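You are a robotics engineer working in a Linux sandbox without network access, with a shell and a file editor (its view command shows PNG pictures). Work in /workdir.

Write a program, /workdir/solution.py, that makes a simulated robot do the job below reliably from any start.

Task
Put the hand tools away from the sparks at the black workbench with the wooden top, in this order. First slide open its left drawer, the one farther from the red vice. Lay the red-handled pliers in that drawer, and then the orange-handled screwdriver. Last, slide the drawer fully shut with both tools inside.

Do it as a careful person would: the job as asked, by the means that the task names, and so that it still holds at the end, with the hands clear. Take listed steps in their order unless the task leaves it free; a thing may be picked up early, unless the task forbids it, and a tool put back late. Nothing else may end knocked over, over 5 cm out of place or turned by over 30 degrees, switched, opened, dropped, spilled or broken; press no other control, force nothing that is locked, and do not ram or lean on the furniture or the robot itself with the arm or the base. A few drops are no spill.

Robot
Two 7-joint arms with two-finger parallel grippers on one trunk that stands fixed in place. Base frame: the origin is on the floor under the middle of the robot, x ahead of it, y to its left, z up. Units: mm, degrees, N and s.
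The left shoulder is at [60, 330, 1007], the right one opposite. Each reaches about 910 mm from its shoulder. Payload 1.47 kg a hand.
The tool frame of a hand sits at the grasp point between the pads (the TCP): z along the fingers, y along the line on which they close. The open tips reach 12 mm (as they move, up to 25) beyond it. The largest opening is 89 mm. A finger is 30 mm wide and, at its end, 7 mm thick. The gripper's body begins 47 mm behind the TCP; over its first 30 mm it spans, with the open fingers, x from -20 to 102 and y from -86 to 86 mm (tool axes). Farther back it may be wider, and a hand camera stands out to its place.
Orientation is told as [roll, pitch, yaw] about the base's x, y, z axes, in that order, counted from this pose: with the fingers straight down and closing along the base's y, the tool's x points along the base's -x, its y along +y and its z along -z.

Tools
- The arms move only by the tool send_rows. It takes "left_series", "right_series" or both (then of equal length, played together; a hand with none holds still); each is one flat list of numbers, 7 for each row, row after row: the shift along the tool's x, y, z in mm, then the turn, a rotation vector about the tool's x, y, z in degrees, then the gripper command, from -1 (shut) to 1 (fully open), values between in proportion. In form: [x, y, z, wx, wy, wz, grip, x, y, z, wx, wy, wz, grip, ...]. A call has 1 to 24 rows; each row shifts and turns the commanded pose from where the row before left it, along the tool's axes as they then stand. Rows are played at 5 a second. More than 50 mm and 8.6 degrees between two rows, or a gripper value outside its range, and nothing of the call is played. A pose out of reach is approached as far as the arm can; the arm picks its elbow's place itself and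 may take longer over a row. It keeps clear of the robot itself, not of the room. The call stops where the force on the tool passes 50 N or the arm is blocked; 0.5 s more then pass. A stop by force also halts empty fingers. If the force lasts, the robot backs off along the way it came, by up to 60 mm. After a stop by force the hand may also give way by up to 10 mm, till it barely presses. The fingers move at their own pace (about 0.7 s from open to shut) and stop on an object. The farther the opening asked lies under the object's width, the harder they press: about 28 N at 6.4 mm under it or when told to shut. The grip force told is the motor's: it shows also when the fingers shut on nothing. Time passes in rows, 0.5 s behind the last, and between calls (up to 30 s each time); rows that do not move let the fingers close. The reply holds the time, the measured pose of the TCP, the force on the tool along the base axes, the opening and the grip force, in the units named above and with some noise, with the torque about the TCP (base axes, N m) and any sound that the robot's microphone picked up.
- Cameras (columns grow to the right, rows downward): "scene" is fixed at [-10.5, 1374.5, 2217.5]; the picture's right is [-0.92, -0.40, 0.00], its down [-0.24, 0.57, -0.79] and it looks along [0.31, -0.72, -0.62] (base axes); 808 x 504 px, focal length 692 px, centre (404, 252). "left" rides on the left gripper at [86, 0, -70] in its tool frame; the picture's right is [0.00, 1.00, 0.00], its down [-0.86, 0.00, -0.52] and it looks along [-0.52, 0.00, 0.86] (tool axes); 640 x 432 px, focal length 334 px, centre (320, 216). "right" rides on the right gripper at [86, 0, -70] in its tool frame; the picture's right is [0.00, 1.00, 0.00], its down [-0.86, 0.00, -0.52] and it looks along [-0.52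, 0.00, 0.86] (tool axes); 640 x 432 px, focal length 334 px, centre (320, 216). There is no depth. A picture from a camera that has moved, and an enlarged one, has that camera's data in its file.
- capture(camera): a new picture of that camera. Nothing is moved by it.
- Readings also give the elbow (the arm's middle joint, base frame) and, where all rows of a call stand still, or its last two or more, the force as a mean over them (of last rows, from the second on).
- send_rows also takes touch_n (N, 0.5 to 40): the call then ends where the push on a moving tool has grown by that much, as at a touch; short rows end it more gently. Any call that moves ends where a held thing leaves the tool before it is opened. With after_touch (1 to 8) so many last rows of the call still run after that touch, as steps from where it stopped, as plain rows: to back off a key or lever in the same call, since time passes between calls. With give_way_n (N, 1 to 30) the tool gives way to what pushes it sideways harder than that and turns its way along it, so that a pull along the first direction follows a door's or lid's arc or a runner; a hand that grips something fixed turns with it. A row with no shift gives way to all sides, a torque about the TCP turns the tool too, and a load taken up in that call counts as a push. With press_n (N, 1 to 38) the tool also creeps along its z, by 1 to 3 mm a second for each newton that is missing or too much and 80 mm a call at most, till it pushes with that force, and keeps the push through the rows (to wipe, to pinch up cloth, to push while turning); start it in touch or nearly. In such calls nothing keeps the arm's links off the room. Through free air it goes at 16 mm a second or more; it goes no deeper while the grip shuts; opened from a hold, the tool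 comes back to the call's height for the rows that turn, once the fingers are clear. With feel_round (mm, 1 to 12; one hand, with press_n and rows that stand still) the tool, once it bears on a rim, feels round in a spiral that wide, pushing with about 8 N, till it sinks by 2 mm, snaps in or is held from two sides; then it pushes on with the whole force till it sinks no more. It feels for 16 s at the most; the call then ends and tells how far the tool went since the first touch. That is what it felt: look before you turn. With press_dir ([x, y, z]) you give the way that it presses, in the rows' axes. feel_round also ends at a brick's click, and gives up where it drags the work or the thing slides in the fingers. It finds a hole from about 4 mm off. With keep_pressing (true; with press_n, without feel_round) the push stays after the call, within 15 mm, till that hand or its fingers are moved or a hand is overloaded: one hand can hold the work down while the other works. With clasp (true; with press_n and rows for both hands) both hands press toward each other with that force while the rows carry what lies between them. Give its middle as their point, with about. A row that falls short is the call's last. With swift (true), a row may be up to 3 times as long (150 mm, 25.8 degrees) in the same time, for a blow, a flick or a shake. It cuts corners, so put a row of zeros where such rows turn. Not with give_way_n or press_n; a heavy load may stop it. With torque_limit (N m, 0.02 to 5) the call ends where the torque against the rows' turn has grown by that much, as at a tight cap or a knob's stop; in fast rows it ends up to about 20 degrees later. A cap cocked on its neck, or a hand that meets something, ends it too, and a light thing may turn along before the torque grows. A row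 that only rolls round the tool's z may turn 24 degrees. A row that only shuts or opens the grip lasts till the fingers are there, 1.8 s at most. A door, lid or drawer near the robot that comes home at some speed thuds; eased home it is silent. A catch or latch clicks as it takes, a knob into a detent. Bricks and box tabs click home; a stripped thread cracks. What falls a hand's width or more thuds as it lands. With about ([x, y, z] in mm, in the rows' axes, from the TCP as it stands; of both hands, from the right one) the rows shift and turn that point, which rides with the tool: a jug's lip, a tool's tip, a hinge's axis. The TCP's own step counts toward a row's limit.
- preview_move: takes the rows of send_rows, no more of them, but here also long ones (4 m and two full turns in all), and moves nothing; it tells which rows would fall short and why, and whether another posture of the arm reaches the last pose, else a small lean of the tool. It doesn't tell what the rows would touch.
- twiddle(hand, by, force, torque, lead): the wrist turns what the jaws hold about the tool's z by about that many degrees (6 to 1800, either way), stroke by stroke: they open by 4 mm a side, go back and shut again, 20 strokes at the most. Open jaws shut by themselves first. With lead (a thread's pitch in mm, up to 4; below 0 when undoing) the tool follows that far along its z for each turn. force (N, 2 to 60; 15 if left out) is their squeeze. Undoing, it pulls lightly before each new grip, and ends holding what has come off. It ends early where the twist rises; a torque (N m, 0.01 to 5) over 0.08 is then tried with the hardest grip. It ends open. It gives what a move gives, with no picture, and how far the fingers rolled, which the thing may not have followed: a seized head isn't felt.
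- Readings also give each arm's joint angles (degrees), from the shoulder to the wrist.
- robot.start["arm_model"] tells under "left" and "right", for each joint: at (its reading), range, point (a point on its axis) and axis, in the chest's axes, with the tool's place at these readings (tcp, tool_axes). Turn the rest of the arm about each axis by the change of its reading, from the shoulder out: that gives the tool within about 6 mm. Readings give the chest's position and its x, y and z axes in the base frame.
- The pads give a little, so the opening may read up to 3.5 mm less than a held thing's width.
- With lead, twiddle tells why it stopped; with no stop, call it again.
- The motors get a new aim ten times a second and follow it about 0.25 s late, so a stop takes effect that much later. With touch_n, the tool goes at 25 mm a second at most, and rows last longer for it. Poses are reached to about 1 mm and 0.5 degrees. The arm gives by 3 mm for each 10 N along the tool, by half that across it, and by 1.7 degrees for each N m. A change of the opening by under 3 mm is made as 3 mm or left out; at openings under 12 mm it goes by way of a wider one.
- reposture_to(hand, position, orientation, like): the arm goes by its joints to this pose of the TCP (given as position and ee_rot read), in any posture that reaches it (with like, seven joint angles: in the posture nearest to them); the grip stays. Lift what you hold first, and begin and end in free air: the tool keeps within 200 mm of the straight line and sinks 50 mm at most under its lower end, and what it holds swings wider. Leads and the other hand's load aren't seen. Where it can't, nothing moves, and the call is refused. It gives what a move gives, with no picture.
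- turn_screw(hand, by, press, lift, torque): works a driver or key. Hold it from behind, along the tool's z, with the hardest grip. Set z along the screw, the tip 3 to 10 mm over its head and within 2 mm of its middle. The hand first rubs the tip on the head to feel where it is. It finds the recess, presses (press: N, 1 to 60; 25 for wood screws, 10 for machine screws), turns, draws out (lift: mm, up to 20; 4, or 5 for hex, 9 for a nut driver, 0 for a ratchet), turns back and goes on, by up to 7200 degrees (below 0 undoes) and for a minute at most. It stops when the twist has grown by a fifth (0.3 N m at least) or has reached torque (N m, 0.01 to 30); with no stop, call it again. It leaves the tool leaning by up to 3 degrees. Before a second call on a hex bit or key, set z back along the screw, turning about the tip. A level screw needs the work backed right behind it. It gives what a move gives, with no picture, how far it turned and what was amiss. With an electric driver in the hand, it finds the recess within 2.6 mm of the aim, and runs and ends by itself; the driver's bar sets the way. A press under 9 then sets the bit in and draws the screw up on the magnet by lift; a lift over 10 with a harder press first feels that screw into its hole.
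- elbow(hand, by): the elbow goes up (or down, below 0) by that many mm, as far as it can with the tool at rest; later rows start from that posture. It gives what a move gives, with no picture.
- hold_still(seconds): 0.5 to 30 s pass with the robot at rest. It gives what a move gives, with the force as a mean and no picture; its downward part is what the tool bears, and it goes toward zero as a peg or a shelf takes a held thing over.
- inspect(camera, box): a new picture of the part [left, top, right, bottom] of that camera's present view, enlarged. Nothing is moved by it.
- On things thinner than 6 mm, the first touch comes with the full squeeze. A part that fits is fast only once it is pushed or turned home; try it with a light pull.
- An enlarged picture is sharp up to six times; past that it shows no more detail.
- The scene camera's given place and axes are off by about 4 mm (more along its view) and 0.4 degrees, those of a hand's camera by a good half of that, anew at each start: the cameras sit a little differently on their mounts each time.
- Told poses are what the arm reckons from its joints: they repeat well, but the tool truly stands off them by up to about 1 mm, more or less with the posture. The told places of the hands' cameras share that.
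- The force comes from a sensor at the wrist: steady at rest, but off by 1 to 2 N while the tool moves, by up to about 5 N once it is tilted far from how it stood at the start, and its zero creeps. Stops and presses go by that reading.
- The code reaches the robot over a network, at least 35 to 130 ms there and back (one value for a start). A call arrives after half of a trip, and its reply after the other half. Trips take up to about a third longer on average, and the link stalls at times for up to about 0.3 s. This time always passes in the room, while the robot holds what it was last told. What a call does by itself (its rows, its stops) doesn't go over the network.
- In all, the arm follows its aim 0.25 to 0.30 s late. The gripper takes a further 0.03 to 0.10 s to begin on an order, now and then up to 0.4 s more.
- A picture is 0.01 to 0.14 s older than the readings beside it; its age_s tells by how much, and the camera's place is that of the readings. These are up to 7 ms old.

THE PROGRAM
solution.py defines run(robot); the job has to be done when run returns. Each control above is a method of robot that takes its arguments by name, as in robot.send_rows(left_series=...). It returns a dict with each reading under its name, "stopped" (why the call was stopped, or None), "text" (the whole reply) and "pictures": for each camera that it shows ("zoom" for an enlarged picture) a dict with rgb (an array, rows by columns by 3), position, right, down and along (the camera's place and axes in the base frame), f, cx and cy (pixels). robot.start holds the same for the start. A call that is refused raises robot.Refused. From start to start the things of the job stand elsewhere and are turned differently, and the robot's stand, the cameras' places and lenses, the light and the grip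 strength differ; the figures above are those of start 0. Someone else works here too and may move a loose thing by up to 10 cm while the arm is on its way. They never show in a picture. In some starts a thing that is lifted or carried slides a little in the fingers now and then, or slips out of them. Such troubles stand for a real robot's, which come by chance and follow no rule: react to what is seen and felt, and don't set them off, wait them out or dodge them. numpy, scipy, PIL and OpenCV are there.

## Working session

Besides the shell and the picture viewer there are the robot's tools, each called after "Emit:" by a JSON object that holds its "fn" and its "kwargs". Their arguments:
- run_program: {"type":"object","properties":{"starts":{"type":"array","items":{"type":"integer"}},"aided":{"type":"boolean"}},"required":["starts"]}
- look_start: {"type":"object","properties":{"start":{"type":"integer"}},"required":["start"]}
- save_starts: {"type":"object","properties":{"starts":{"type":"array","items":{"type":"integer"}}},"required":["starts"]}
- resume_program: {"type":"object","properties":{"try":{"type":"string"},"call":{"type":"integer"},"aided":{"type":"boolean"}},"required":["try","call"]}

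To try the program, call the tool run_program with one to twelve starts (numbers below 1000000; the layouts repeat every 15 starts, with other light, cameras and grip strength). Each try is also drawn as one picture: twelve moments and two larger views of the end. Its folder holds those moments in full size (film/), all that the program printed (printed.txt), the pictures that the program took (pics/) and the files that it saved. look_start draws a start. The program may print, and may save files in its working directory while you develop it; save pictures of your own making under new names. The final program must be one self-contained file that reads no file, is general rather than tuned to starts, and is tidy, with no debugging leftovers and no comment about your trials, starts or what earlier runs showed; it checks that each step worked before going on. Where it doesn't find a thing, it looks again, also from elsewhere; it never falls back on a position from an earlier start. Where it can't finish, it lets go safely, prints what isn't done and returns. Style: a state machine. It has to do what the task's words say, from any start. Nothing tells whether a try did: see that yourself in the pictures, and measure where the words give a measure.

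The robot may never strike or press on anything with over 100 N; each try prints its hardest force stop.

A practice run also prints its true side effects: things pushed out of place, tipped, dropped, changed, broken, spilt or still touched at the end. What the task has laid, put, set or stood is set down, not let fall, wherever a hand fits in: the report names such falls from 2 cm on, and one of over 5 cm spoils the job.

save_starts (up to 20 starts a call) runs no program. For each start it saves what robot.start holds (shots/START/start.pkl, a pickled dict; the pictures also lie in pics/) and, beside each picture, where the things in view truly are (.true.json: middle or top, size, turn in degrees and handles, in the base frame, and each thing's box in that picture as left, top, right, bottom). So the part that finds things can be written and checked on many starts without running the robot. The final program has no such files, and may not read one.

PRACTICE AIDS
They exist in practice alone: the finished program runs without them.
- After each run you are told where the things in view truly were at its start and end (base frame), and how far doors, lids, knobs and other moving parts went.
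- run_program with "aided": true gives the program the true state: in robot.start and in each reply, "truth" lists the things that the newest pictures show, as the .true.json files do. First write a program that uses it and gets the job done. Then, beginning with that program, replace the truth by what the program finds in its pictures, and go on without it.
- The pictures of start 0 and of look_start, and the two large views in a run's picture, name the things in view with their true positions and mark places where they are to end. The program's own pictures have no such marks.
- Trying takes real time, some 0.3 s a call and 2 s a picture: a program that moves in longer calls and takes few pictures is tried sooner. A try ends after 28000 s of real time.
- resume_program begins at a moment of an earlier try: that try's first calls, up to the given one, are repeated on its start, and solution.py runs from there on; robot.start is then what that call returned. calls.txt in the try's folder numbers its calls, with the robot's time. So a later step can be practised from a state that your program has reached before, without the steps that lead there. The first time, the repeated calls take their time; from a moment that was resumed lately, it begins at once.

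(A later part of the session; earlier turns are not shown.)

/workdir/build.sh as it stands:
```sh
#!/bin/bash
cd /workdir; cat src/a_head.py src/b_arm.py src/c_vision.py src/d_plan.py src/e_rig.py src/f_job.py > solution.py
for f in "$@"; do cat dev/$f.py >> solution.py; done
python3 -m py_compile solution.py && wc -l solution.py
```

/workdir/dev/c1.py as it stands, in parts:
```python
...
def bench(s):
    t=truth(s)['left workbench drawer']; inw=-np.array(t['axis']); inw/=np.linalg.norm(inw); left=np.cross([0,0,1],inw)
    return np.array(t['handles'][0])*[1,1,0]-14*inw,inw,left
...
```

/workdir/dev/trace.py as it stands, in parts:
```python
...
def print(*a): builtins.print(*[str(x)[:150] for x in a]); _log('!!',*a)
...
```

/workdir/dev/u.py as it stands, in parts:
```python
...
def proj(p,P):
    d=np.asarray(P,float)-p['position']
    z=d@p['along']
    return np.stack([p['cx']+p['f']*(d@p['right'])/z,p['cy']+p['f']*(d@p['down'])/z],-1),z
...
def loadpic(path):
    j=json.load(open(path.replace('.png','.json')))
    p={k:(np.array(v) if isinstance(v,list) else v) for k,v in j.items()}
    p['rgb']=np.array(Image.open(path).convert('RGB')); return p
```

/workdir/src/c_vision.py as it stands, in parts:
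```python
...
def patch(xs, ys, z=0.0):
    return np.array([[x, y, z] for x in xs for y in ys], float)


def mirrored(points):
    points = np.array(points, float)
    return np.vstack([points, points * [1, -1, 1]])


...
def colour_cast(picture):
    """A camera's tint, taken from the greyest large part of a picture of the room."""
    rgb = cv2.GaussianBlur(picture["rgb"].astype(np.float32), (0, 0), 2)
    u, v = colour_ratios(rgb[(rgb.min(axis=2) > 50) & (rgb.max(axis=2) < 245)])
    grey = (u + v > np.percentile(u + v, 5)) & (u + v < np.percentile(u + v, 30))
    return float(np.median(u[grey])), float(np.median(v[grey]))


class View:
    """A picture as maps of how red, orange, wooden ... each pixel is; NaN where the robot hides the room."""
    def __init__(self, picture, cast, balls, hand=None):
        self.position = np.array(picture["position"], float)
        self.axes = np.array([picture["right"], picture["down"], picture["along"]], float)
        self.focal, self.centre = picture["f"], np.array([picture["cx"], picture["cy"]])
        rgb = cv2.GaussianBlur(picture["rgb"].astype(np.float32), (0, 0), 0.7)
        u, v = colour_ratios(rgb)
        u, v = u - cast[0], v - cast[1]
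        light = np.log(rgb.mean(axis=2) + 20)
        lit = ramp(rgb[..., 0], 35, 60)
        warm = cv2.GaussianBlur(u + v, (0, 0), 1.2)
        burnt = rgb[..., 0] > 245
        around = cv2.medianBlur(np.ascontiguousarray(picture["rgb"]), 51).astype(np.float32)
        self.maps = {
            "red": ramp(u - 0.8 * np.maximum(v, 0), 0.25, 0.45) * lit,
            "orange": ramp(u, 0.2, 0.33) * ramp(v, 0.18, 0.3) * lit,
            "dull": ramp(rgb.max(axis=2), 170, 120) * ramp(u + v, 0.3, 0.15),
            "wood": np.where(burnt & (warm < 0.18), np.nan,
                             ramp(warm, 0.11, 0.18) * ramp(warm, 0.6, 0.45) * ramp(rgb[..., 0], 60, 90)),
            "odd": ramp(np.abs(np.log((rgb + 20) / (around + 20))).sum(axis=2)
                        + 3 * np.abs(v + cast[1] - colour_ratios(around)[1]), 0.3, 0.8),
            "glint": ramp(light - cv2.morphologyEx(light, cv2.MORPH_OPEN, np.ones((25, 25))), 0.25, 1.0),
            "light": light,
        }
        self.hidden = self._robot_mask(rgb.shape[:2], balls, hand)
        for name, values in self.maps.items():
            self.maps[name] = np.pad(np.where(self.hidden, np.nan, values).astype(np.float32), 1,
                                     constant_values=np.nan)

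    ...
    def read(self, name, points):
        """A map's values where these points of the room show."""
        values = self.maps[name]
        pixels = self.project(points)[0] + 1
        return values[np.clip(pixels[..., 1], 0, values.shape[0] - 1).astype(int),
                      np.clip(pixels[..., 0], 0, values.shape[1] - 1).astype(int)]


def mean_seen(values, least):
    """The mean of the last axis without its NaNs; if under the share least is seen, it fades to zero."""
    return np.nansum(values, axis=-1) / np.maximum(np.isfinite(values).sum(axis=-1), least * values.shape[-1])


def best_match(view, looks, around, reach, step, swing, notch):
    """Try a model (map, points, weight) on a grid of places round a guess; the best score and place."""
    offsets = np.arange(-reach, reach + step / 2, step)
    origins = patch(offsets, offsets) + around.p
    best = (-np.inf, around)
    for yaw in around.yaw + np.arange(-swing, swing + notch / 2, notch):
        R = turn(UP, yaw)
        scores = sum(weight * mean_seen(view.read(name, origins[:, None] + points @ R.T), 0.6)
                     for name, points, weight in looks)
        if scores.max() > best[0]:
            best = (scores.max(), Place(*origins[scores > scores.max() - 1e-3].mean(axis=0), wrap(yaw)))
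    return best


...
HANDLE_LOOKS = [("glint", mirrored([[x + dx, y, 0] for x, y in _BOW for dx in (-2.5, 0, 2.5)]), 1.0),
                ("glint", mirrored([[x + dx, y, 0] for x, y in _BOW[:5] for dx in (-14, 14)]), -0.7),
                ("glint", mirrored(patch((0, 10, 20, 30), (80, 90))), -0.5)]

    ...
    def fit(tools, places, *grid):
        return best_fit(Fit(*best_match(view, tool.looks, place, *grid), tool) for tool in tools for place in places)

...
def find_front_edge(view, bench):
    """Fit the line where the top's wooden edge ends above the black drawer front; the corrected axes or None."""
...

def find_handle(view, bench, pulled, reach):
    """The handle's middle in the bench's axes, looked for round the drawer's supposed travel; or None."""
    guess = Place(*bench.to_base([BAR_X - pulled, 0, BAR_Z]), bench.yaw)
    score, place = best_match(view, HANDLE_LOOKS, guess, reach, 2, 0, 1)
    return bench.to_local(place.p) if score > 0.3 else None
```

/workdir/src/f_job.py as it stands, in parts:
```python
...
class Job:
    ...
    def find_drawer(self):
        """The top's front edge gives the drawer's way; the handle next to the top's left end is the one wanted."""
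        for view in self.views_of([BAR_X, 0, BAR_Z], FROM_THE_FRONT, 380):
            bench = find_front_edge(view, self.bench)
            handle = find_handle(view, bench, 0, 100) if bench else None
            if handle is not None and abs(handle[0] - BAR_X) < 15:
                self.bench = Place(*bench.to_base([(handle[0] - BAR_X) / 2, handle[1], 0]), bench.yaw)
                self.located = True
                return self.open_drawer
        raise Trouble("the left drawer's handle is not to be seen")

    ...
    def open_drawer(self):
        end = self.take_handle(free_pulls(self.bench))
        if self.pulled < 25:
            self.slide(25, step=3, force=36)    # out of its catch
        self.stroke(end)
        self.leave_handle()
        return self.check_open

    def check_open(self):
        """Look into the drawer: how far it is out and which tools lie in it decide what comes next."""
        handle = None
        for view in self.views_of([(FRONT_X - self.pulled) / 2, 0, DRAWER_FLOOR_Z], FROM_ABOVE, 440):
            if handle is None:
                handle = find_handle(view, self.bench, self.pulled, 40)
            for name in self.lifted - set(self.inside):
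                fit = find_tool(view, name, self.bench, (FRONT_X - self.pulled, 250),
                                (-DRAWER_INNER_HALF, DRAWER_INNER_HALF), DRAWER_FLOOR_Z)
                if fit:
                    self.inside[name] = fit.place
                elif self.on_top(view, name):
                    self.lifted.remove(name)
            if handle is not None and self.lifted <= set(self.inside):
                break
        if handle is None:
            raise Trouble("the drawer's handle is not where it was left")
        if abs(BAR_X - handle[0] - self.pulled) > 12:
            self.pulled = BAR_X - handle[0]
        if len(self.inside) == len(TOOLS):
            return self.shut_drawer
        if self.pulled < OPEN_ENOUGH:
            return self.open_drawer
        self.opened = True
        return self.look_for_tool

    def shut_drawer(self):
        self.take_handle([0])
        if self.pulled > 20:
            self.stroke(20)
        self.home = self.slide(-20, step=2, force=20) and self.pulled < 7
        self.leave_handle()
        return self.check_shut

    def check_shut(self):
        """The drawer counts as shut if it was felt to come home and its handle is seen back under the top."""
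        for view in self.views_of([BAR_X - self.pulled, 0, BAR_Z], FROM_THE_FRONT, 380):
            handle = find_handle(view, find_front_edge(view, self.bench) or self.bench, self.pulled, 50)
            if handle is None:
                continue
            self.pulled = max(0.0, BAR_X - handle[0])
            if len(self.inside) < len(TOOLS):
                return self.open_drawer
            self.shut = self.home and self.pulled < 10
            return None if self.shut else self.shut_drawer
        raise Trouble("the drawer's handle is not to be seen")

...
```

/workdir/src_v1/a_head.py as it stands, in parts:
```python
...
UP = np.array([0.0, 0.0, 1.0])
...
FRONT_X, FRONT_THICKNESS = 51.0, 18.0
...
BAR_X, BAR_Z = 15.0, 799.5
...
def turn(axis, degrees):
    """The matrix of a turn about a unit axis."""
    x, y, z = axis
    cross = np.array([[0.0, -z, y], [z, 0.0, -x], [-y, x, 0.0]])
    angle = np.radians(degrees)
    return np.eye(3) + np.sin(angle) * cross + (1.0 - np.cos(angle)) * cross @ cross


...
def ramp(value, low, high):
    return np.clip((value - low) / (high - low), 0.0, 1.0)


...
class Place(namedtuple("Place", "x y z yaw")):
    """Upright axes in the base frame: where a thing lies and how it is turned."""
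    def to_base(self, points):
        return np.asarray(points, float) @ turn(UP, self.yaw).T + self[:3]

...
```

```bash
cd /workdir && ls runs | tr '\n' ' '; cat dev/u.py dev/lib.py dev/h1.py dev/h2.py dev/mont.py; cat runs/008_start7/trace.txt | grep -v "rows\|post" | head -60; ls runs/008_start7/pics | head -80 | tr '\n' ' '
```

```text
002_start0 003_start0 004_start0 005_start0 006_start0 006_start1 006_start2 007_start1 007_start10 007_start11 007_start12 007_start13 007_start3 007_start4 007_start5 007_start6 007_start7 007_start8 007_start9 008_start11 008_start12 008_start14 008_start3 008_start4 008_start7 import pickle, json, numpy as np, cv2
from PIL import Image
def load(s): return pickle.load(open(f'/workdir/shots/{s}/start.pkl','rb'))
def truth(s):
    T={}
    for c in ['scene','left','right']:
        for t in json.load(open(f'/workdir/shots/{s}/pics/000_{c}.true.json'))['things']: T[t['name']]=t
    return T
def proj(p,P):
    d=np.asarray(P,float)-p['position']
    z=d@p['along']
    return np.stack([p['cx']+p['f']*(d@p['right'])/z,p['cy']+p['f']*(d@p['down'])/z],-1),z
def ray(p,u,v):
    return np.array(p['along'])+(u-p['cx'])/p['f']*np.array(p['right'])+(v-p['cy'])/p['f']*np.array(p['down'])
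def hit(p,u,v,z):
    r=ray(p,u,v); return p['position']+r*(z-p['position'][2])/r[2]
def ortho(p,x0,x1,y0,y1,z,res):
    xs=np.arange(x1,x0,-res); ys=np.arange(y1,y0,-res)
    X,Y=np.meshgrid(xs,ys,indexing='ij')
    uv,d=proj(p,np.stack([X,Y,np.full_like(X,z)],-1).astype(float))
    uv[d<=0]=-10
    return cv2.remap(p['rgb'],(uv[...,0]-.5).astype('f4'),(uv[...,1]-.5).astype('f4'),cv2.INTER_LINEAR)
def loadpic(path):
    j=json.load(open(path.replace('.png','.json')))
    p={k:(np.array(v) if isinstance(v,list) else v) for k,v in j.items()}
    p['rgb']=np.array(Image.open(path).convert('RGB')); return p
import time,sys
from u import *
from c1 import bench as tb
exec(''.join(open('/workdir/src/'+f).read() for f in ('a_head.py','b_arm.py','c_vision.py','d_plan.py')))
np.set_printoptions(precision=1,suppress=True,linewidth=170)
def setup(s,pulled,B=None):
    d=load(s); O,a,b=tb(s); B=B or Place(*O,bearing(a))
    arms={h:Arm(d,h) for h in ('left','right')}
    park={h:np.r_[a.sense*bearing(B.to_base([250,-200+250*a.side,0])-a.shoulder),LOOKOUT[1:]] for h,a in arms.items()}
    balls={h:np.vstack(a.outline(park[h],89)+(a.post(),)) for h,a in arms.items()}
    return B,park,[Planner(arms[h],B,pulled,balls['left' if h=='right' else 'right']) for h in arms]
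def toolplace(s,tool):
    n,off=('pliers',[0,4,0]) if tool is PLIERS else ('cross screwdriver',[-52,2,0])
    T=truth(s); P=Place(*T[n]['centre'],T[n]['yaw']); return Place(*P.to_base(off),P.yaw)
from lib import *
def local_ortho(p,place,x0,x1,y0,y1,res):
    xs=np.arange(x0,x1,res); ys=np.arange(y1,y0,-res)
    X,Y=np.meshgrid(xs,ys)
    uv,d=proj(p,place.to_base(np.stack([X,Y,0*X],-1)))
    im=cv2.remap(p['rgb'],(uv[...,0]-.5).astype('f4'),(uv[...,1]-.5).astype('f4'),cv2.INTER_LINEAR)
    for x in range(int(x0/20)*20,int(x1),20):
        c=int((x-x0)/res); cv2.line(im,(c,0),(c,im.shape[0]),(0,0,255) if x==0 else (0,160,160),1); cv2.putText(im,str(x),(c+2,12),0,.4,(0,0,255))
    for y in range(int(y0/20)*20,int(y1),20):
        r=int((y1-y)/res); cv2.line(im,(0,r),(im.shape[1],r),(0,0,255) if y==0 else (0,160,160),1); cv2.putText(im,str(y),(2,r-2),0,.4,(0,0,255))
    return im
if __name__=='__main__':
    R='/workdir/runs/005_start0/pics/'
    a=local_ortho(loadpic(R+'047_right.png'),Place(712.6,-359.1,909,57),-110,110,-60,60,.25)
    b=local_ortho(loadpic(R+'103_right.png'),Place(748,-356,909,87),-110,110,-60,60,.25)
    Image.fromarray(np.vstack([a,b])).save('/workdir/pics/m.png')
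from lib import *
import glob
R='/workdir/runs/005_start0/pics/'
B=Place(649,133,0,0)
cast=colour_cast(loadpic(R+'000_right.png'))
for f in sorted(glob.glob(R+'*_right.png'))[4:12]:
    v=View(loadpic(f),cast,np.zeros((0,4)))
    t=time.time(); r=find_tool(v,'pliers',B,(-40,400),(-700,-200),900)
    print(f[-14:],r and (round(r.score,2),np.array(r.place),r.tool.grip_at+4),round(time.time()-t,2))
import sys, numpy as np
from PIL import Image
cols=int(sys.argv[1]); sc=float(sys.argv[2])
ims=[Image.open(f).convert('RGB') for f in sys.argv[3:]]
ims=[i.resize((int(i.width*sc),int(i.height*sc)),Image.LANCZOS) for i in ims]
w=max(i.width for i in ims); h=max(i.height for i in ims)
M=Image.new('RGB',(w*cols,h*((len(ims)+cols-1)//cols)))
for k,i in enumerate(ims): M.paste(i,(k%cols*w,k//cols*h))
M.save('/workdir/pics/m.png')
== survey t=0.0 pulled=0.0 arm=None
   find_bench 0.91 [445. 135.   0.   0.]
   find_bench 1.01 [445. 135.   0.   0.]
== find_drawer t=9.7 pulled=0.0 arm=None bench=[445. 135.   0.   0.]
   find_front_edge [446. 135.   0.  -0.]
   find_handle [ 19.   -4.  799.5]
== open_drawer t=15.6 pulled=0.0 arm=right bench=[448. 131.   0.  -0.]
== leave_handle t=55.4 pulled=288.3 arm=right HandleGrip(side=1, slant=30, tilt=50)
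== check_open t=60.7 pulled=288.3 arm=right
   find_handle [-233.3  -12.   799.5]
== look_for_tool t=64.5 pulled=248.3 arm=right
   find_tool pliers z900 1.15 [ 873.4 -135.8  907.  -135. ] g=-4.0
   find_tool pliers z900 1.14 [ 874.5 -137.9  907.  -135. ] g=-4.0
   find_tool pliers z900 1.11 [ 874.8 -139.2  907.  -133. ] g=-4.0
== reach_for_tool t=69.2 pulled=248.3 arm=right
== check_tool t=81.7 pulled=248.3 arm=right
   find_tool pliers z900 1.11 [ 874.1 -138.1  907.  -137. ] g=-4.0
== take_tool t=81.7 pulled=248.3 arm=right Grasp(facing=180, skew=0, pitch=40, roll=0)
   find_tool pliers z900 1.10 [ 859.   -61.3  907.  -157. ] g=10.0
== check_tool t=92.5 pulled=248.3 arm=right
   find_tool pliers z900 1.09 [ 855.2  -64.3  907.  -157. ] g=8.0
== take_tool t=92.5 pulled=248.3 arm=right Grasp(facing=180, skew=0, pitch=40, roll=0)
   find_tool pliers z900 1.12 [ 852.3  -65.3  907.  -156. ] g=8.0
== carry_tool t=107.8 pulled=248.3 arm=right
!! carry_tool: the pliers slipped from the fingers
== recover t=109.7 pulled=248.3 arm=right
== check_open t=113.3 pulled=248.3 arm=right
   find_handle [-235.3  -33.   799.5]
   find_tool pliers z747 -
   find_tool pliers z900 -
   find_tool pliers z747 -
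   find_tool pliers z900 -
   find_tool pliers z747 -
   find_tool pliers z900 -
   find_tool pliers z747 -
   find_tool pliers z900 -
   find_tool pliers z747 -
   find_tool pliers z900 0.69 [ 869.4  -74.7  907.  -157. ] g=-4.0
== look_for_tool t=136.3 pulled=248.3 arm=right
   find_tool pliers z900 1.14 [ 835.3  -66.6  907.  -157. ] g=-4.0
   find_tool pliers z900 1.14 [ 835.   -68.5  907.  -158. ] g=-4.0
   find_tool pliers z900 1.10 [ 833.9  -70.1  907.  -158. ] g=-4.0
== reach_for_tool t=142.5 pulled=248.3 arm=right
== check_tool t=152.7 pulled=248.3 arm=right
   find_tool pliers z900 1.11 [ 835.8  -67.2  907.  -158. ] g=-4.0
== take_tool t=152.7 pulled=248.3 arm=right Grasp(facing=180, skew=0, pitch=32, roll=0)
   find_tool pliers z900 1.13 [ 835.5  -68.4  907.  -160. ] g=-4.0
== carry_tool t=166.9 pulled=248.3 arm=right
== lay_tool t=174.1 pulled=248.3 arm=right
!! lay_tool: the pliers slipped from the fingers
== recover t=180.9 pulled=248.3 arm=right
== check_open t=185.2 pulled=248.3 arm=right
   find_handle [-273.3   -2.   799.5]
   find_tool pliers z747 1.15 [360.   11.8 754.  -90. ] g=-4.0
== look_for_tool t=189.3 pulled=288.3 arm=right
   find_tool screwdriver z900 1.11 [676.4  11.9 915.5 167. ] g=2.0
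   find_tool screwdriver z900 1.07 [676.3   9.8 915.5 169. ] g=2.0
   find_tool screwdriver z900 1.05 [674.1  10.2 915.5 165. ] g=2.0
== reach_for_tool t=194.6 pulled=288.3 arm=right
== check_tool t=202.5 pulled=288.3 arm=left
000_left.json 000_left.png 000_right.json 000_right.png 000_scene.json 000_scene.png 001_scene.json 001_scene.png 002_right.json 002_right.png 003_left.json 003_left.png 008_scene.json 008_scene.png 009_right.json 009_right.png 010_left.json 010_left.png 015_right.json 015_right.png 044_right.json 044_right.png 047_scene.json 047_scene.png 048_right.json 048_right.png 049_left.json 049_left.png 056_right.json 056_right.png 059_right.json 059_right.png 062_right.json 062_right.png 066_right.json 066_right.png 080_right.json 080_right.png 083_right.json 083_right.png 088_right.json 088_right.png 091_right.json 091_right.png 096_right.json 096_right.png 099_scene.json 099_scene.png 100_right.json 100_right.png 101_left.json 101_left.png 106_right.json 106_right.png 108_right.json 108_right.png 125_right.json 125_right.png 129_scene.json 129_scene.png 130_right.json 130_right.png 131_left.json 131_left.png 135_left.json 135_left.png 138_left.json 138_left.png 154_left.json 154_left.png 181_right.json 181_right.png 
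```

```bash
cd /workdir && head -50 runs/008_start7/calls.txt | cut -c1-140 | tail -12; ls runs/007_start5; grep -n "==\|find_handle" runs/007_start5/printed.txt | head -20
```

```text
39 73.1 s capture
40 76.5 s reposture_to
41 77.8 s reposture_to
42 79.9 s reposture_to
43 81.7 s send_rows
44 81.8 s capture
45 87.9 s send_rows
46 88.0 s capture
47 91.0 s send_rows
48 92.5 s send_rows
49 92.6 s capture
50 99.5 s send_rows
calls.txt
film
film.png
pics
printed.txt
solution.py
1:== survey t=0.0 pulled=0.0 arm=None
6:== find_drawer t=9.7 pulled=0.0 arm=None bench=[635. 125.   0.   0.]
10:   find_handle [ 19.    6.  799.5]
11:== open_drawer t=15.8 pulled=0.0 arm=left bench=[642.6 131.    0.   -0.2]
25:== check_drawer t=51.1 pulled=299.8 arm=right
28:   find_handle [-282.8   -4.   799.5]
31:== look_for_tool t=54.5 pulled=299.8 arm=right
36:== reach_for_tool t=58.9 pulled=299.8 arm=right
40:== take_tool t=68.9 pulled=299.8 arm=right Grasp(facing=0, skew=0, pitch=0, roll=0)
45:== reach_for_tool t=76.9 pulled=299.8 arm=right
49:== take_tool t=79.6 pulled=299.8 arm=right Grasp(facing=0, skew=0, pitch=0, roll=0)
56:== carry_tool t=89.7 pulled=299.8 arm=right
60:== lay_tool t=99.8 pulled=299.8 arm=right
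65:== check_drawer t=108.1 pulled=299.8 arm=right
68:   find_handle [-282.8   -4.   799.5]
71:== look_for_tool t=112.7 pulled=299.8 arm=right
76:== reach_for_tool t=117.2 pulled=299.8 arm=right
80:== take_tool t=125.1 pulled=299.8 arm=left Grasp(facing=180, skew=0, pitch=32, roll=0)
87:== carry_tool t=136.3 pulled=299.8 arm=left
91:== lay_tool t=145.6 pulled=299.8 arm=left
```

```bash
cd /workdir && python3 dev/mont.py 3 0.8 runs/008_start7/pics/{044,080,083,088,125,181}_right.png
```

```text
(no output)
```

View /workdir/pics/m.png

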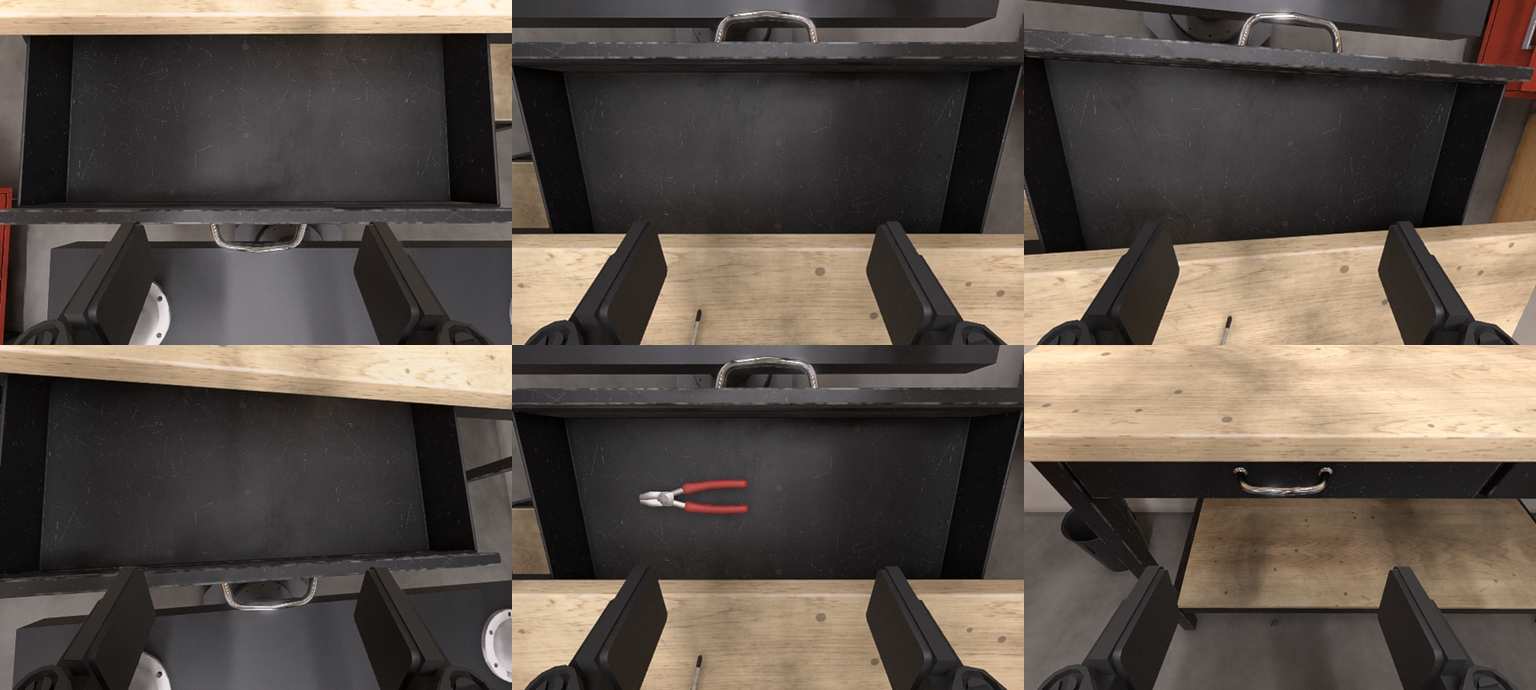

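```bash
cd /workdir && cat runs/008_start7/pics/044_right.json | head -c 700; echo; grep -c capture runs/008_start7/calls.txt; ls runs/008_start7/pics/*.png | wc -l; head -5 runs/008_start7/calls.txt; cat dev/c1.py | head -30
```

```text
{"position": [253.4, 132.6, 1180.3], "right": [-0.0029, -1.0, -0.0008], "down": [-0.9976, 0.0029, -0.0686], "along": [0.0686, 0.0007, -0.9976], "f": 334.2, "cx": 320.0, "cy": 216.0, "age_s": 0.036}
33
36
1 0.3 s capture
2 0.6 s capture
3 0.8 s capture
4 3.9 s reposture_to
5 6.1 s reposture_to
from u import *
def bench(s):
    t=truth(s)['left workbench drawer']; inw=-np.array(t['axis']); inw/=np.linalg.norm(inw); left=np.cross([0,0,1],inw)
    return np.array(t['handles'][0])*[1,1,0]-14*inw,inw,left
if __name__=='__main__':
  for s in range(0,20,1):
    d=load(s); O,a,b=bench(s); row=[]
    for c,p in d['pictures'].items():
        I,J=np.meshgrid(np.arange(20,630,10.),np.arange(-1000,400,10.))
        P=O+I[...,None]*a+J[...,None]*b+[0,0,900]
        uv,z=proj(p,P); h,w=p['rgb'].shape[:2]
        ok=(uv[...,0]>0)&(uv[...,0]<w)&(uv[...,1]>0)&(uv[...,1]<h)
        im=cv2.GaussianBlur(p['rgb'].astype('f4'),(0,0),1.5)+8
        px=im[uv[ok][:,1].astype(int),uv[ok][:,0].astype(int)]; px=px[px.mean(1)>60]
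        W=np.log(im[...,0]/im[...,2]); wood=np.log(px[:,0]/px[:,2])
        row.append(f"{c[0]}: L{np.median(px[:,1]):.0f} u{np.median(np.log(px[:,0]/px[:,1])):.2f} w{np.percentile(wood,25):.2f}/{np.median(wood):.2f} ref{np.percentile(W,15):.2f}/{np.percentile(W,30):.2f}")
    print(s,' | '.join(row))
```

```bash
cd /workdir && cat > dev/hset.py <<'E'
from lib import *
import glob,re,os
def trace(run):
    f=run+'/trace.txt'
    return open(f if os.path.exists(f) else run+'/printed.txt').read()
def cases(pattern='/workdir/runs/00[78]*'):
    out=[]
    for run in sorted(glob.glob(pattern)):
        T=trace(run)
        m=re.search(r'== open_drawer.*bench=\[(.*)\]',T)
        if not m: continue
        B=Place(*map(float,m.group(1).split()))
        st=[(n,float(t),float(p)) for n,t,p in re.findall(r'== (\w+) t=([\d.]+) pulled=([-\d.]+)',T)]
        times=[float(l.split()[1]) for l in open(run+'/calls.txt') if l.split()[3]=='capture']
        pics=[f for f in sorted(glob.glob(run+'/pics/*.png')) if not os.path.basename(f).startswith('000')]
        if len(times)!=len(pics): print('skip',run,len(times),len(pics)); continue
        felt=next((p for n,t,p in st if n in('check_open','check_drawer')),None)
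        for t,f in zip(times,pics):
            state=[n for n,t0,p in st if t0<t-0.01][-1]
            cam=f.split('_')[-1][:-4]
            if state in('check_open','check_drawer') : out.append((f,cam,B,felt,'open'))
            elif state in('find_drawer','check_shut'): out.append((f,cam,B,0.,'shut'))
    return out
def cast(f,cam): return colour_cast(loadpic(os.path.dirname(f)+f'/000_{cam}.png'))
if __name__=='__main__':
    C=cases(); print(len(C))
    ims=[]
    from h1 import local_ortho
    for f,cam,B,pl,k in C:
        p=loadpic(f); P=Place(*B.to_base([BAR_X-pl,0,BAR_Z]),B.yaw+90)
        xs=np.arange(-110,110,1.); ys=np.arange(50,-60,-1.); X,Y=np.meshgrid(xs,ys)
        uv,d=proj(p,P.to_base(np.stack([X,Y,0*X],-1)))
        im=cv2.remap(p['rgb'],(uv[...,0]-.5).astype('f4'),(uv[...,1]-.5).astype('f4'),cv2.INTER_LINEAR)
        cv2.putText(im,f.split('/')[3][2:]+' '+os.path.basename(f)[:3],(2,10),0,.35,(255,255,0)); ims.append(im)
    while len(ims)%8: ims.append(0*ims[0])
    Image.fromarray(np.vstack([np.hstack(ims[i:i+8]) for i in range(0,len(ims),8)])).save('/workdir/pics/m.png')
E
cd dev && python3 hset.py
```

```text
96
```

View /workdir/pics/m.png

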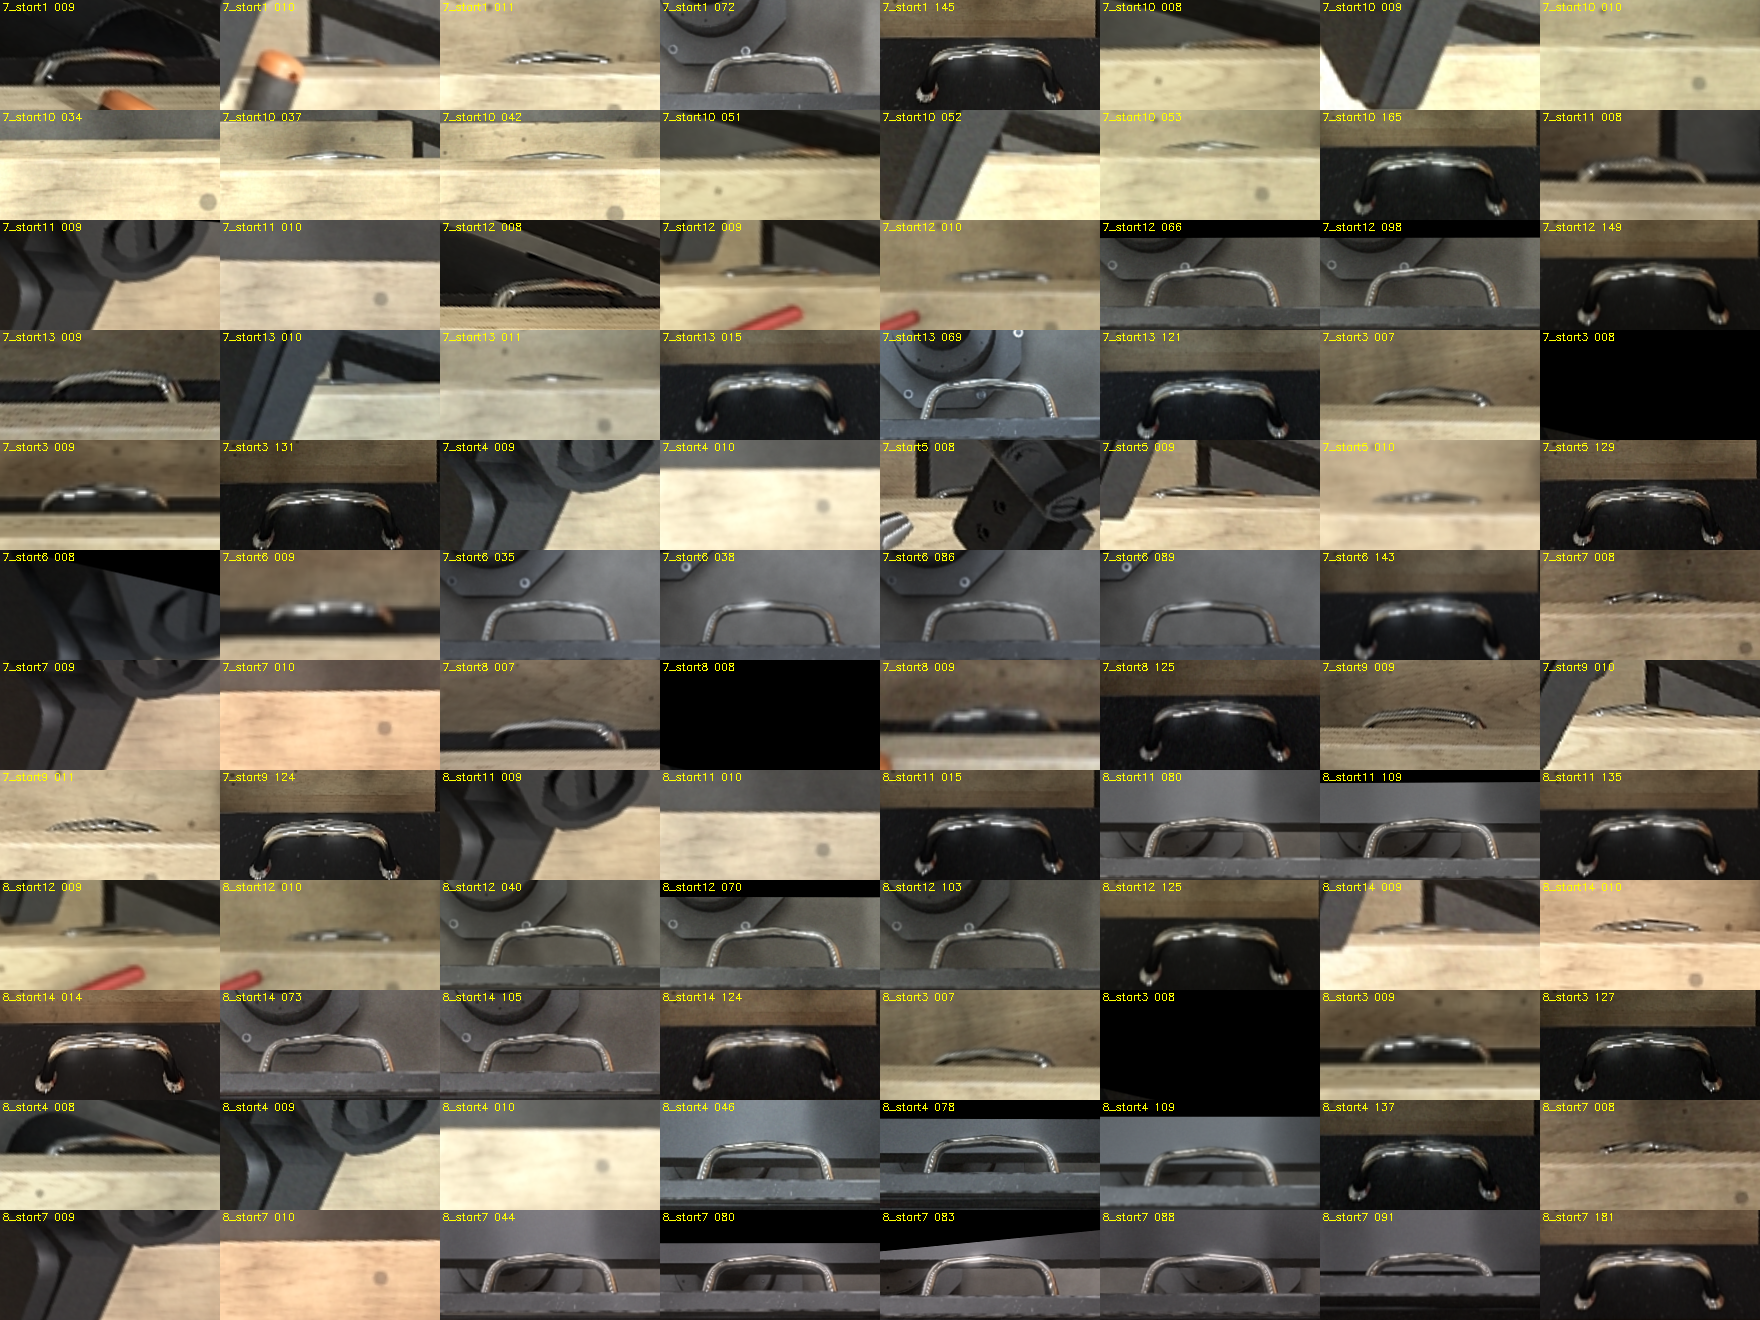

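```bash
cd /workdir/dev && cat > hset2.py <<'E'
from hset import *
def close_cases(pattern='/workdir/runs/00[78]*'):
    out=[]
    for run in sorted(glob.glob(pattern)):
        T=trace(run)
        m=re.search(r'== open_drawer.*bench=\[(.*)\]',T)
        if not m: continue
        B=Place(*map(float,m.group(1).split()))
        st=[(n,float(t),float(p)) for n,t,p in re.findall(r'== (\w+) t=([\d.]+) pulled=([-\d.]+)',T)]
        felt=next((p for n,t,p in st if n in('check_open','check_drawer')),None)
        for f in sorted(glob.glob(run+'/pics/*t.png')):
            p=loadpic(f); cam=f.split('_')[-1][:-4]
            for k,pl,pt,dist in (('shut',0,[BAR_X,0,BAR_Z],380),('open',felt,[(FRONT_X-(felt or 0))/2,0,747],440)):
                if pl is None: continue
                d=B.to_base(pt)-p['position']
                if abs(np.linalg.norm(d)-dist)<22 and abs(np.degrees(np.arccos(d@p['along']/np.linalg.norm(d)))-6)<3.5: out.append((f,p,cast(f,cam),B,pl,k))
    return out
def grid(view,looks,B,pl,reach):
    off=np.arange(-reach,reach+1,2.); g=B.to_base([BAR_X-pl,0,BAR_Z])
    loc=patch(off,off); O=loc@turn(UP,B.yaw).T+g; R=turn(UP,B.yaw)
    s=sum(w*mean_seen(view.read(n,O[:,None]+pts@R.T),0.6) for n,pts,w in looks)
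    return loc,s
if __name__=='__main__':
    C=close_cases(); print(len(C),Counter(c[-1] for c in C))
    V=[View(p,ca,np.zeros((0,4))) for f,p,ca,B,pl,k in C]
    bow=[(0, 0), (0, 12), (1, 24), (2, 36), (4, 46), (9, 56), (20, 62), (32, 63)]
    def looks(wext,ext):
        return [("glint", mirrored([[x + dx, y, 0] for x, y in bow for dx in (-2.5, 0, 2.5)]), 1.0),
                ("glint", mirrored([[x + dx, y, 0] for x, y in bow[:5] for dx in (-14, 14)]), -0.7),
                ("glint", mirrored(patch(ext, (80, 90))), wext)]
    for size,lo,hi in ((25,.25,1.),(15,.25,1.),(15,.15,.7),(13,.15,.6),(11,.1,.5),(17,.15,.6)):
      for v in V:
        L=np.nan_to_num(v.maps['light'],nan=4); v.maps['glint']=ramp(L-cv2.morphologyEx(L,cv2.MORPH_OPEN,np.ones((size,size))),lo,hi)
      for wext,ext in ((-.5,(0,10,20,30)),(-.8,(-3,0,3,6))):
        res={'open':[],'shut':[]}
        for v,(f,p,ca,B,pl,k) in zip(V,C):
            loc,s=grid(v,looks(wext,ext),B,pl,60); near=(np.abs(loc[:,0])<9)&(np.abs(loc[:,1])<13); far=(np.abs(loc[:,0])>14)|(np.abs(loc[:,1])>30)
            res[k].append((s[near].max(),s[far].max(),*loc[s.argmax(),:2]))
        print(size,lo,hi,wext,end=' | ')
        for k,r in res.items():
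            r=np.array(r); print(f"{k}: true min {r[:,0].min():.2f} med {np.median(r[:,0]):.2f} false max {r[:,1].max():.2f} margin {(r[:,0]-r[:,1]).min():.2f} dx {np.median(r[:,2]):.0f}±{r[:,2].std():.1f} dy±{r[:,3].std():.1f}",end=' | ')
        print()
E
python3 hset2.py
```

```text
100 Counter({'open': 61, 'shut': 39})
25 0.25 1.0 -0.5 | open: true min 0.00 med 0.42 false max 0.53 margin -0.49 dx 2±17.4 dy±21.3 | shut: true min 0.00 med 0.67 false max 0.46 margin -0.09 dx 2±18.0 dy±20.5 | 
25 0.25 1.0 -0.8 | open: true min 0.00 med 0.42 false max 0.36 margin -0.25 dx 2±16.1 dy±19.6 | shut: true min 0.00 med 0.67 false max 0.41 margin -0.10 dx 2±18.0 dy±20.5 | 
15 0.25 1.0 -0.5 | open: true min 0.00 med 0.34 false max 0.40 margin -0.30 dx 2±13.9 dy±16.7 | shut: true min 0.00 med 0.66 false max 0.42 margin -0.03 dx 2±17.1 dy±18.0 | 
15 0.25 1.0 -0.8 | open: true min 0.00 med 0.35 false max 0.34 margin -0.22 dx 2±13.9 dy±16.7 | shut: true min 0.00 med 0.66 false max 0.37 margin -0.03 dx 2±17.1 dy±18.0 | 
15 0.15 0.7 -0.5 | open: true min 0.00 med 0.55 false max 0.47 margin -0.40 dx 2±11.4 dy±17.0 | shut: true min 0.00 med 0.75 false max 0.48 margin -0.03 dx 0±14.8 dy±17.5 | 
15 0.15 0.7 -0.8 | open: true min 0.00 med 0.55 false max 0.37 margin -0.24 dx 2±11.4 dy±17.0 | shut: true min 0.00 med 0.75 false max 0.41 margin -0.03 dx 0±13.9 dy±19.1 | 
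13 0.15 0.6 -0.5 | open: true min 0.00 med 0.60 false max 0.48 margin -0.41 dx 2±11.5 dy±17.0 | shut: true min 0.00 med 0.76 false max 0.47 margin -0.04 dx 0±14.0 dy±19.1 | 
13 0.15 0.6 -0.8 | open: true min 0.00 med 0.60 false max 0.37 margin -0.23 dx 2±11.5 dy±17.0 | shut: true min 0.00 med 0.76 false max 0.40 margin -0.04 dx 0±13.9 dy±19.1 | 
11 0.1 0.5 -0.5 | open: true min 0.00 med 0.67 false max 0.49 margin -0.39 dx 2±7.2 dy±17.9 | shut: true min 0.00 med 0.77 false max 0.46 margin -0.02 dx 0±7.7 dy±18.2 | 
11 0.1 0.5 -0.8 | open: true min 0.00 med 0.67 false max 0.37 margin -0.19 dx 2±9.5 dy±17.2 | shut: true min 0.00 med 0.77 false max 0.39 margin -0.03 dx 0±13.8 dy±18.6 | 
17 0.15 0.6 -0.5 | open: true min 0.00 med 0.64 false max 0.54 margin -0.42 dx 2±12.4 dy±16.0 | shut: true min 0.00 med 0.75 false max 0.49 margin -0.06 dx 2±15.9 dy±17.6 | 
17 0.15 0.6 -0.8 | open: true min 0.00 med 0.64 false max 0.37 margin -0.24 dx 2±12.1 dy±15.9 | shut: true min 0.00 med 0.75 false max 0.41 margin -0.06 dx 0±15.8 dy±17.6 | 
```

```bash
cd /workdir/dev && cat > hset3.py <<'E'
from hset2 import *
C=close_cases()
bow=[(0, 0), (0, 12), (1, 24), (2, 36), (4, 46), (9, 56), (20, 62), (32, 63)]
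looks=[("glint", mirrored([[x + dx, y, 0] for x, y in bow for dx in (-2.5, 0, 2.5)]), 1.0),
       ("glint", mirrored([[x + dx, y, 0] for x, y in bow[:5] for dx in (-14, 14)]), -0.7),
       ("glint", mirrored(patch((-3,0,3,6), (80, 90))), -.8)]
bad=[]
for f,p,ca,B,pl,k in C:
    v=View(p,ca,np.zeros((0,4)))
    L=np.nan_to_num(v.maps['light'],nan=4); v.maps['glint']=ramp(L-cv2.morphologyEx(L,cv2.MORPH_OPEN,np.ones((13,13))),.12,.55)
    loc,s=grid(v,looks,B,pl,60); near=(np.abs(loc[:,0])<9)&(np.abs(loc[:,1])<13); far=(np.abs(loc[:,0])>14)|(np.abs(loc[:,1])>30)
    if s[near].max()-s[far].max()<.2 or s[near].max()<.5: print(f[14:],k,f"{s[near].max():.2f} {s[far].max():.2f}",loc[s.argmax()]); bad.append(f)
os.system('python3 mont.py 4 0.6 '+' '.join(bad[:16]))
E
python3 hset3.py
```

```text
007_start10/pics/034_right.png shut 0.00 0.02 [-2. 60.  0.]
007_start10/pics/034_right.png open 0.00 0.02 [-2. 60.  0.]
007_start10/pics/037_right.png shut 0.05 0.09 [-18.  58.   0.]
007_start10/pics/037_right.png open 0.06 0.08 [-18.  58.   0.]
007_start10/pics/042_right.png shut 0.05 0.05 [-10. -28.   0.]
007_start10/pics/042_right.png open 0.05 0.06 [-10. -28.   0.]
007_start10/pics/045_right.png shut 0.00 0.03 [ 60. -56.   0.]
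007_start10/pics/045_right.png open 0.00 0.03 [ 60. -56.   0.]
007_start10/pics/047_right.png shut 0.00 0.03 [ 60. -56.   0.]
007_start10/pics/047_right.png open 0.00 0.03 [ 60. -56.   0.]
007_start6/pics/038_right.png open 0.26 0.13 [4. 0. 0.]
007_start6/pics/086_right.png open 0.48 0.16 [ 4. -2.  0.]
007_start6/pics/089_right.png open 0.27 0.11 [6. 0. 0.]
007_start8/pics/086_right.png open 0.14 0.35 [ 18. -58.   0.]
008_start4/pics/109_left.png open 0.44 0.19 [10.  0.  0.]
008_start7/pics/044_right.png open 0.49 0.18 [-2. -2.  0.]
008_start7/pics/080_right.png open 0.47 0.20 [-2. -2.  0.]
008_start7/pics/091_right.png open 0.42 0.20 [ 6. -2.  0.]
008_start7/pics/125_right.png open 0.49 0.18 [-2. -2.  0.]
```

View /workdir/pics/m.png

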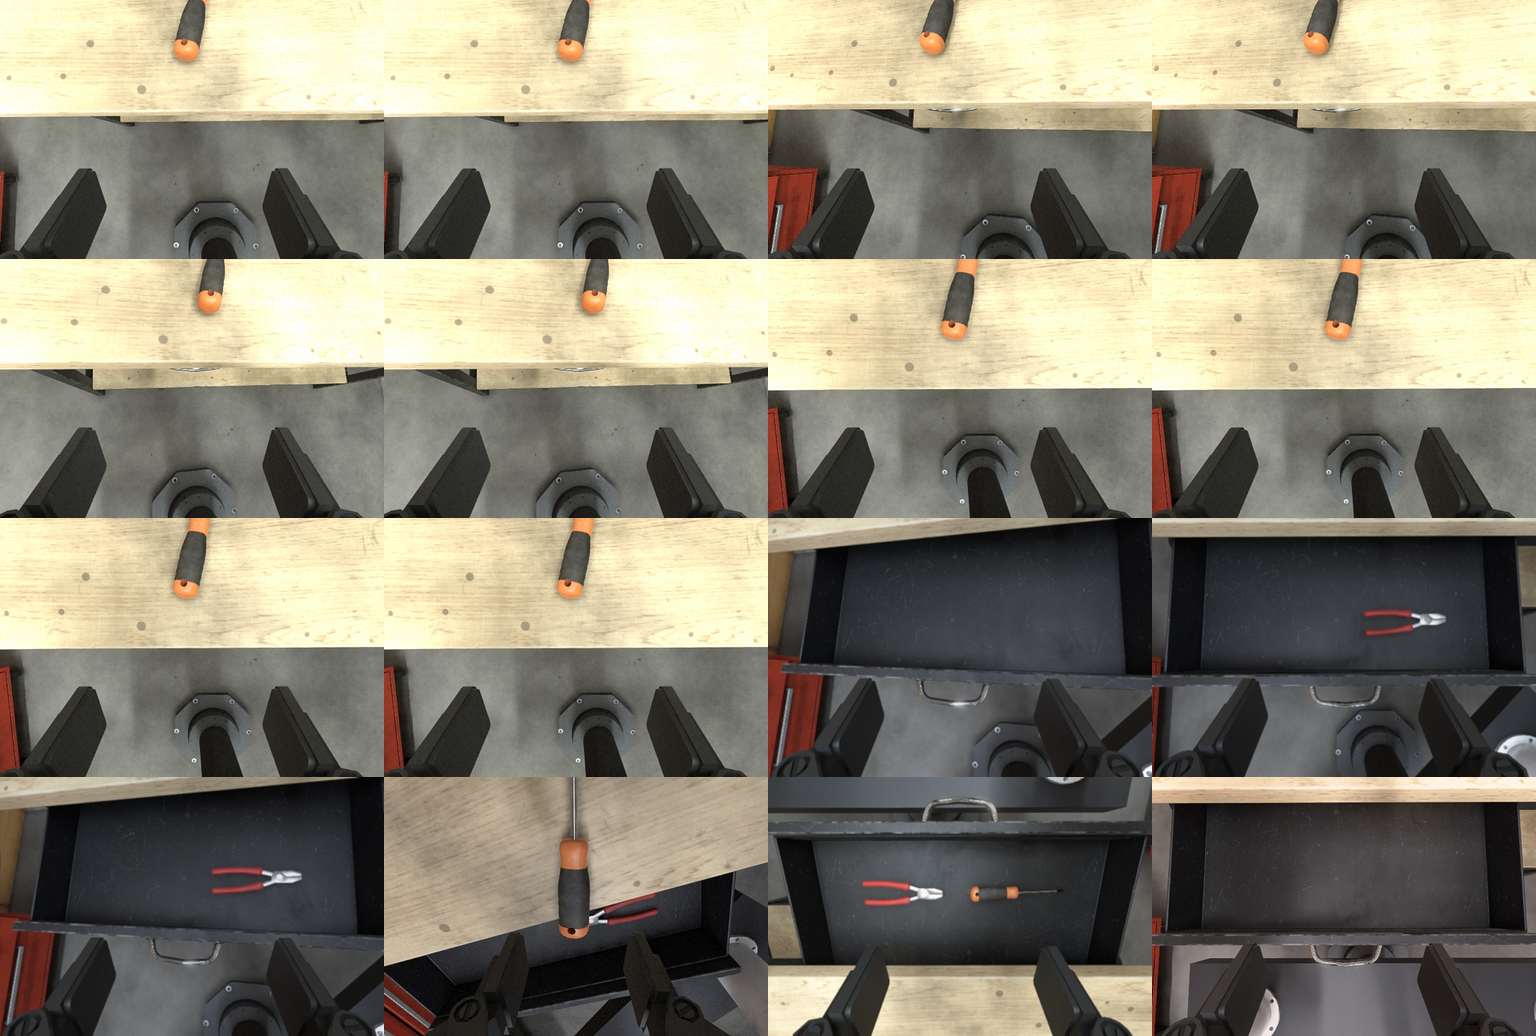

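```bash
cd /workdir && python3 - <<'E'
import re
p='src/c_vision.py'; s=open(p).read()
s=s.replace('''np.ones((25, 25))), 0.25, 1.0),''','''np.ones((13, 13))), 0.12, 0.55),''')
s=s.replace('''def best_match(view, looks, around, reach, step, swing, notch):
    """Try a model (map, points, weight) on a grid of places round a guess; the best score and place."""
''','''def scores_at(view, looks, origins, yaw):
    """How well a model, a list of (map, points, weight), suits the picture at each of these origins."""
    R = turn(UP, yaw)
    return sum(weight * mean_seen(view.read(name, origins[:, None] + points @ R.T), 0.6)
               for name, points, weight in looks)


def best_match(view, looks, around, reach, step, swing, notch):
    """Try a model on a grid of places round a guess; the best score and place."""
''')
s=s.replace('''        R = turn(UP, yaw)
        scores = sum(weight * mean_seen(view.read(name, origins[:, None] + points @ R.T), 0.6)
                     for name, points, weight in looks)
        if scores.max() > best[0]:
            best = (scores.max(), Place(*origins''','''        scores = scores_at(view, looks, origins, yaw)
        if scores.max() > best[0]:
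            best = (scores.max(), Place(*origins''')
s=s.replace('''("glint", mirrored(patch((0, 10, 20, 30), (80, 90))), -0.5)]''','''("glint", mirrored(patch((-3, 0, 3, 6), (80, 90))), -0.8)]''')
i=s.index('def find_handle')
s=s[:i]+'''def find_handle(view, bench, pulled, sideways=10):
    """The handle's middle in the bench's axes, or None. Away from the supposed travel it takes a clearer fit."""
    offsets = patch(range(-80, 81, 2), range(-sideways, sideways + 1, 2))
    places = offsets + [BAR_X - pulled, 0, BAR_Z]
    scores = scores_at(view, HANDLE_LOOKS, bench.to_base(places), bench.yaw) - 0.2 * (np.abs(offsets[:, 0]) > 15)
    return places[scores > scores.max() - 0.02].mean(axis=0) if scores.max() > 0.25 else None
'''
open(p,'w').write(s)
p='src/f_job.py'; s=open(p).read()
s=s.replace("handle = find_handle(view, bench, 0, 100) if bench else None","handle = find_handle(view, bench, 0, sideways=100) if bench else None")
s=s.replace("handle = find_handle(view, self.bench, self.pulled, 40)","handle = find_handle(view, self.bench, self.pulled)")
s=s.replace("if abs(BAR_X - handle[0] - self.pulled) > 12:","if abs(BAR_X - handle[0] - self.pulled) > 15:")
s=s.replace("find_front_edge(view, self.bench) or self.bench, self.pulled, 50)","find_front_edge(view, self.bench) or self.bench, self.pulled)")
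open(p,'w').write(s)
E
cd dev && cat > hset4.py <<'E'
from hset2 import *
C=close_cases()
R={'open':[],'shut':[]}
for f,p,ca,B,pl,k in C:
    v=View(p,ca,np.zeros((0,4)))
    r=find_handle(v,B,pl,100 if k=='shut' else 10)
    r2=find_handle(v,B,pl+50,10)
    if r is None or r2 is None or abs(r2[0]-r[0])>3: print(f[14:],k,r,r2)
    if r is not None: R[k].append(r[:2]-[BAR_X-pl,0])
for k,r in R.items(): r=np.array(r); print(k,len(r),r.mean(0),r.std(0),r.min(0),r.max(0))
E
python3 hset4.py
```

```text
007_start10/pics/034_right.png shut None None
007_start10/pics/034_right.png open None None
007_start10/pics/037_right.png shut None None
007_start10/pics/037_right.png open None None
007_start10/pics/042_right.png shut None None
007_start10/pics/042_right.png open None None
007_start10/pics/045_right.png shut None None
007_start10/pics/045_right.png open None None
007_start10/pics/047_right.png shut None None
007_start10/pics/047_right.png open None None
007_start6/pics/038_right.png open [-280.7    0.   799.5] None
007_start6/pics/089_right.png open [-280.7   -1.   799.5] None
007_start8/pics/086_right.png open None None
008_start7/pics/091_right.png open [-267.3   -0.6  799.5] None
open 55 [ 1.6 -1. ] [3.1 2.9] [-5.2 -7. ] [10.  7.]
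shut 34 [ 0.6 -0.2] [2.7 2.5] [-6. -6.] [7.  5.3]
```

```bash
cd /workdir && ./build.sh trace
```

```text
1302 solution.py
```

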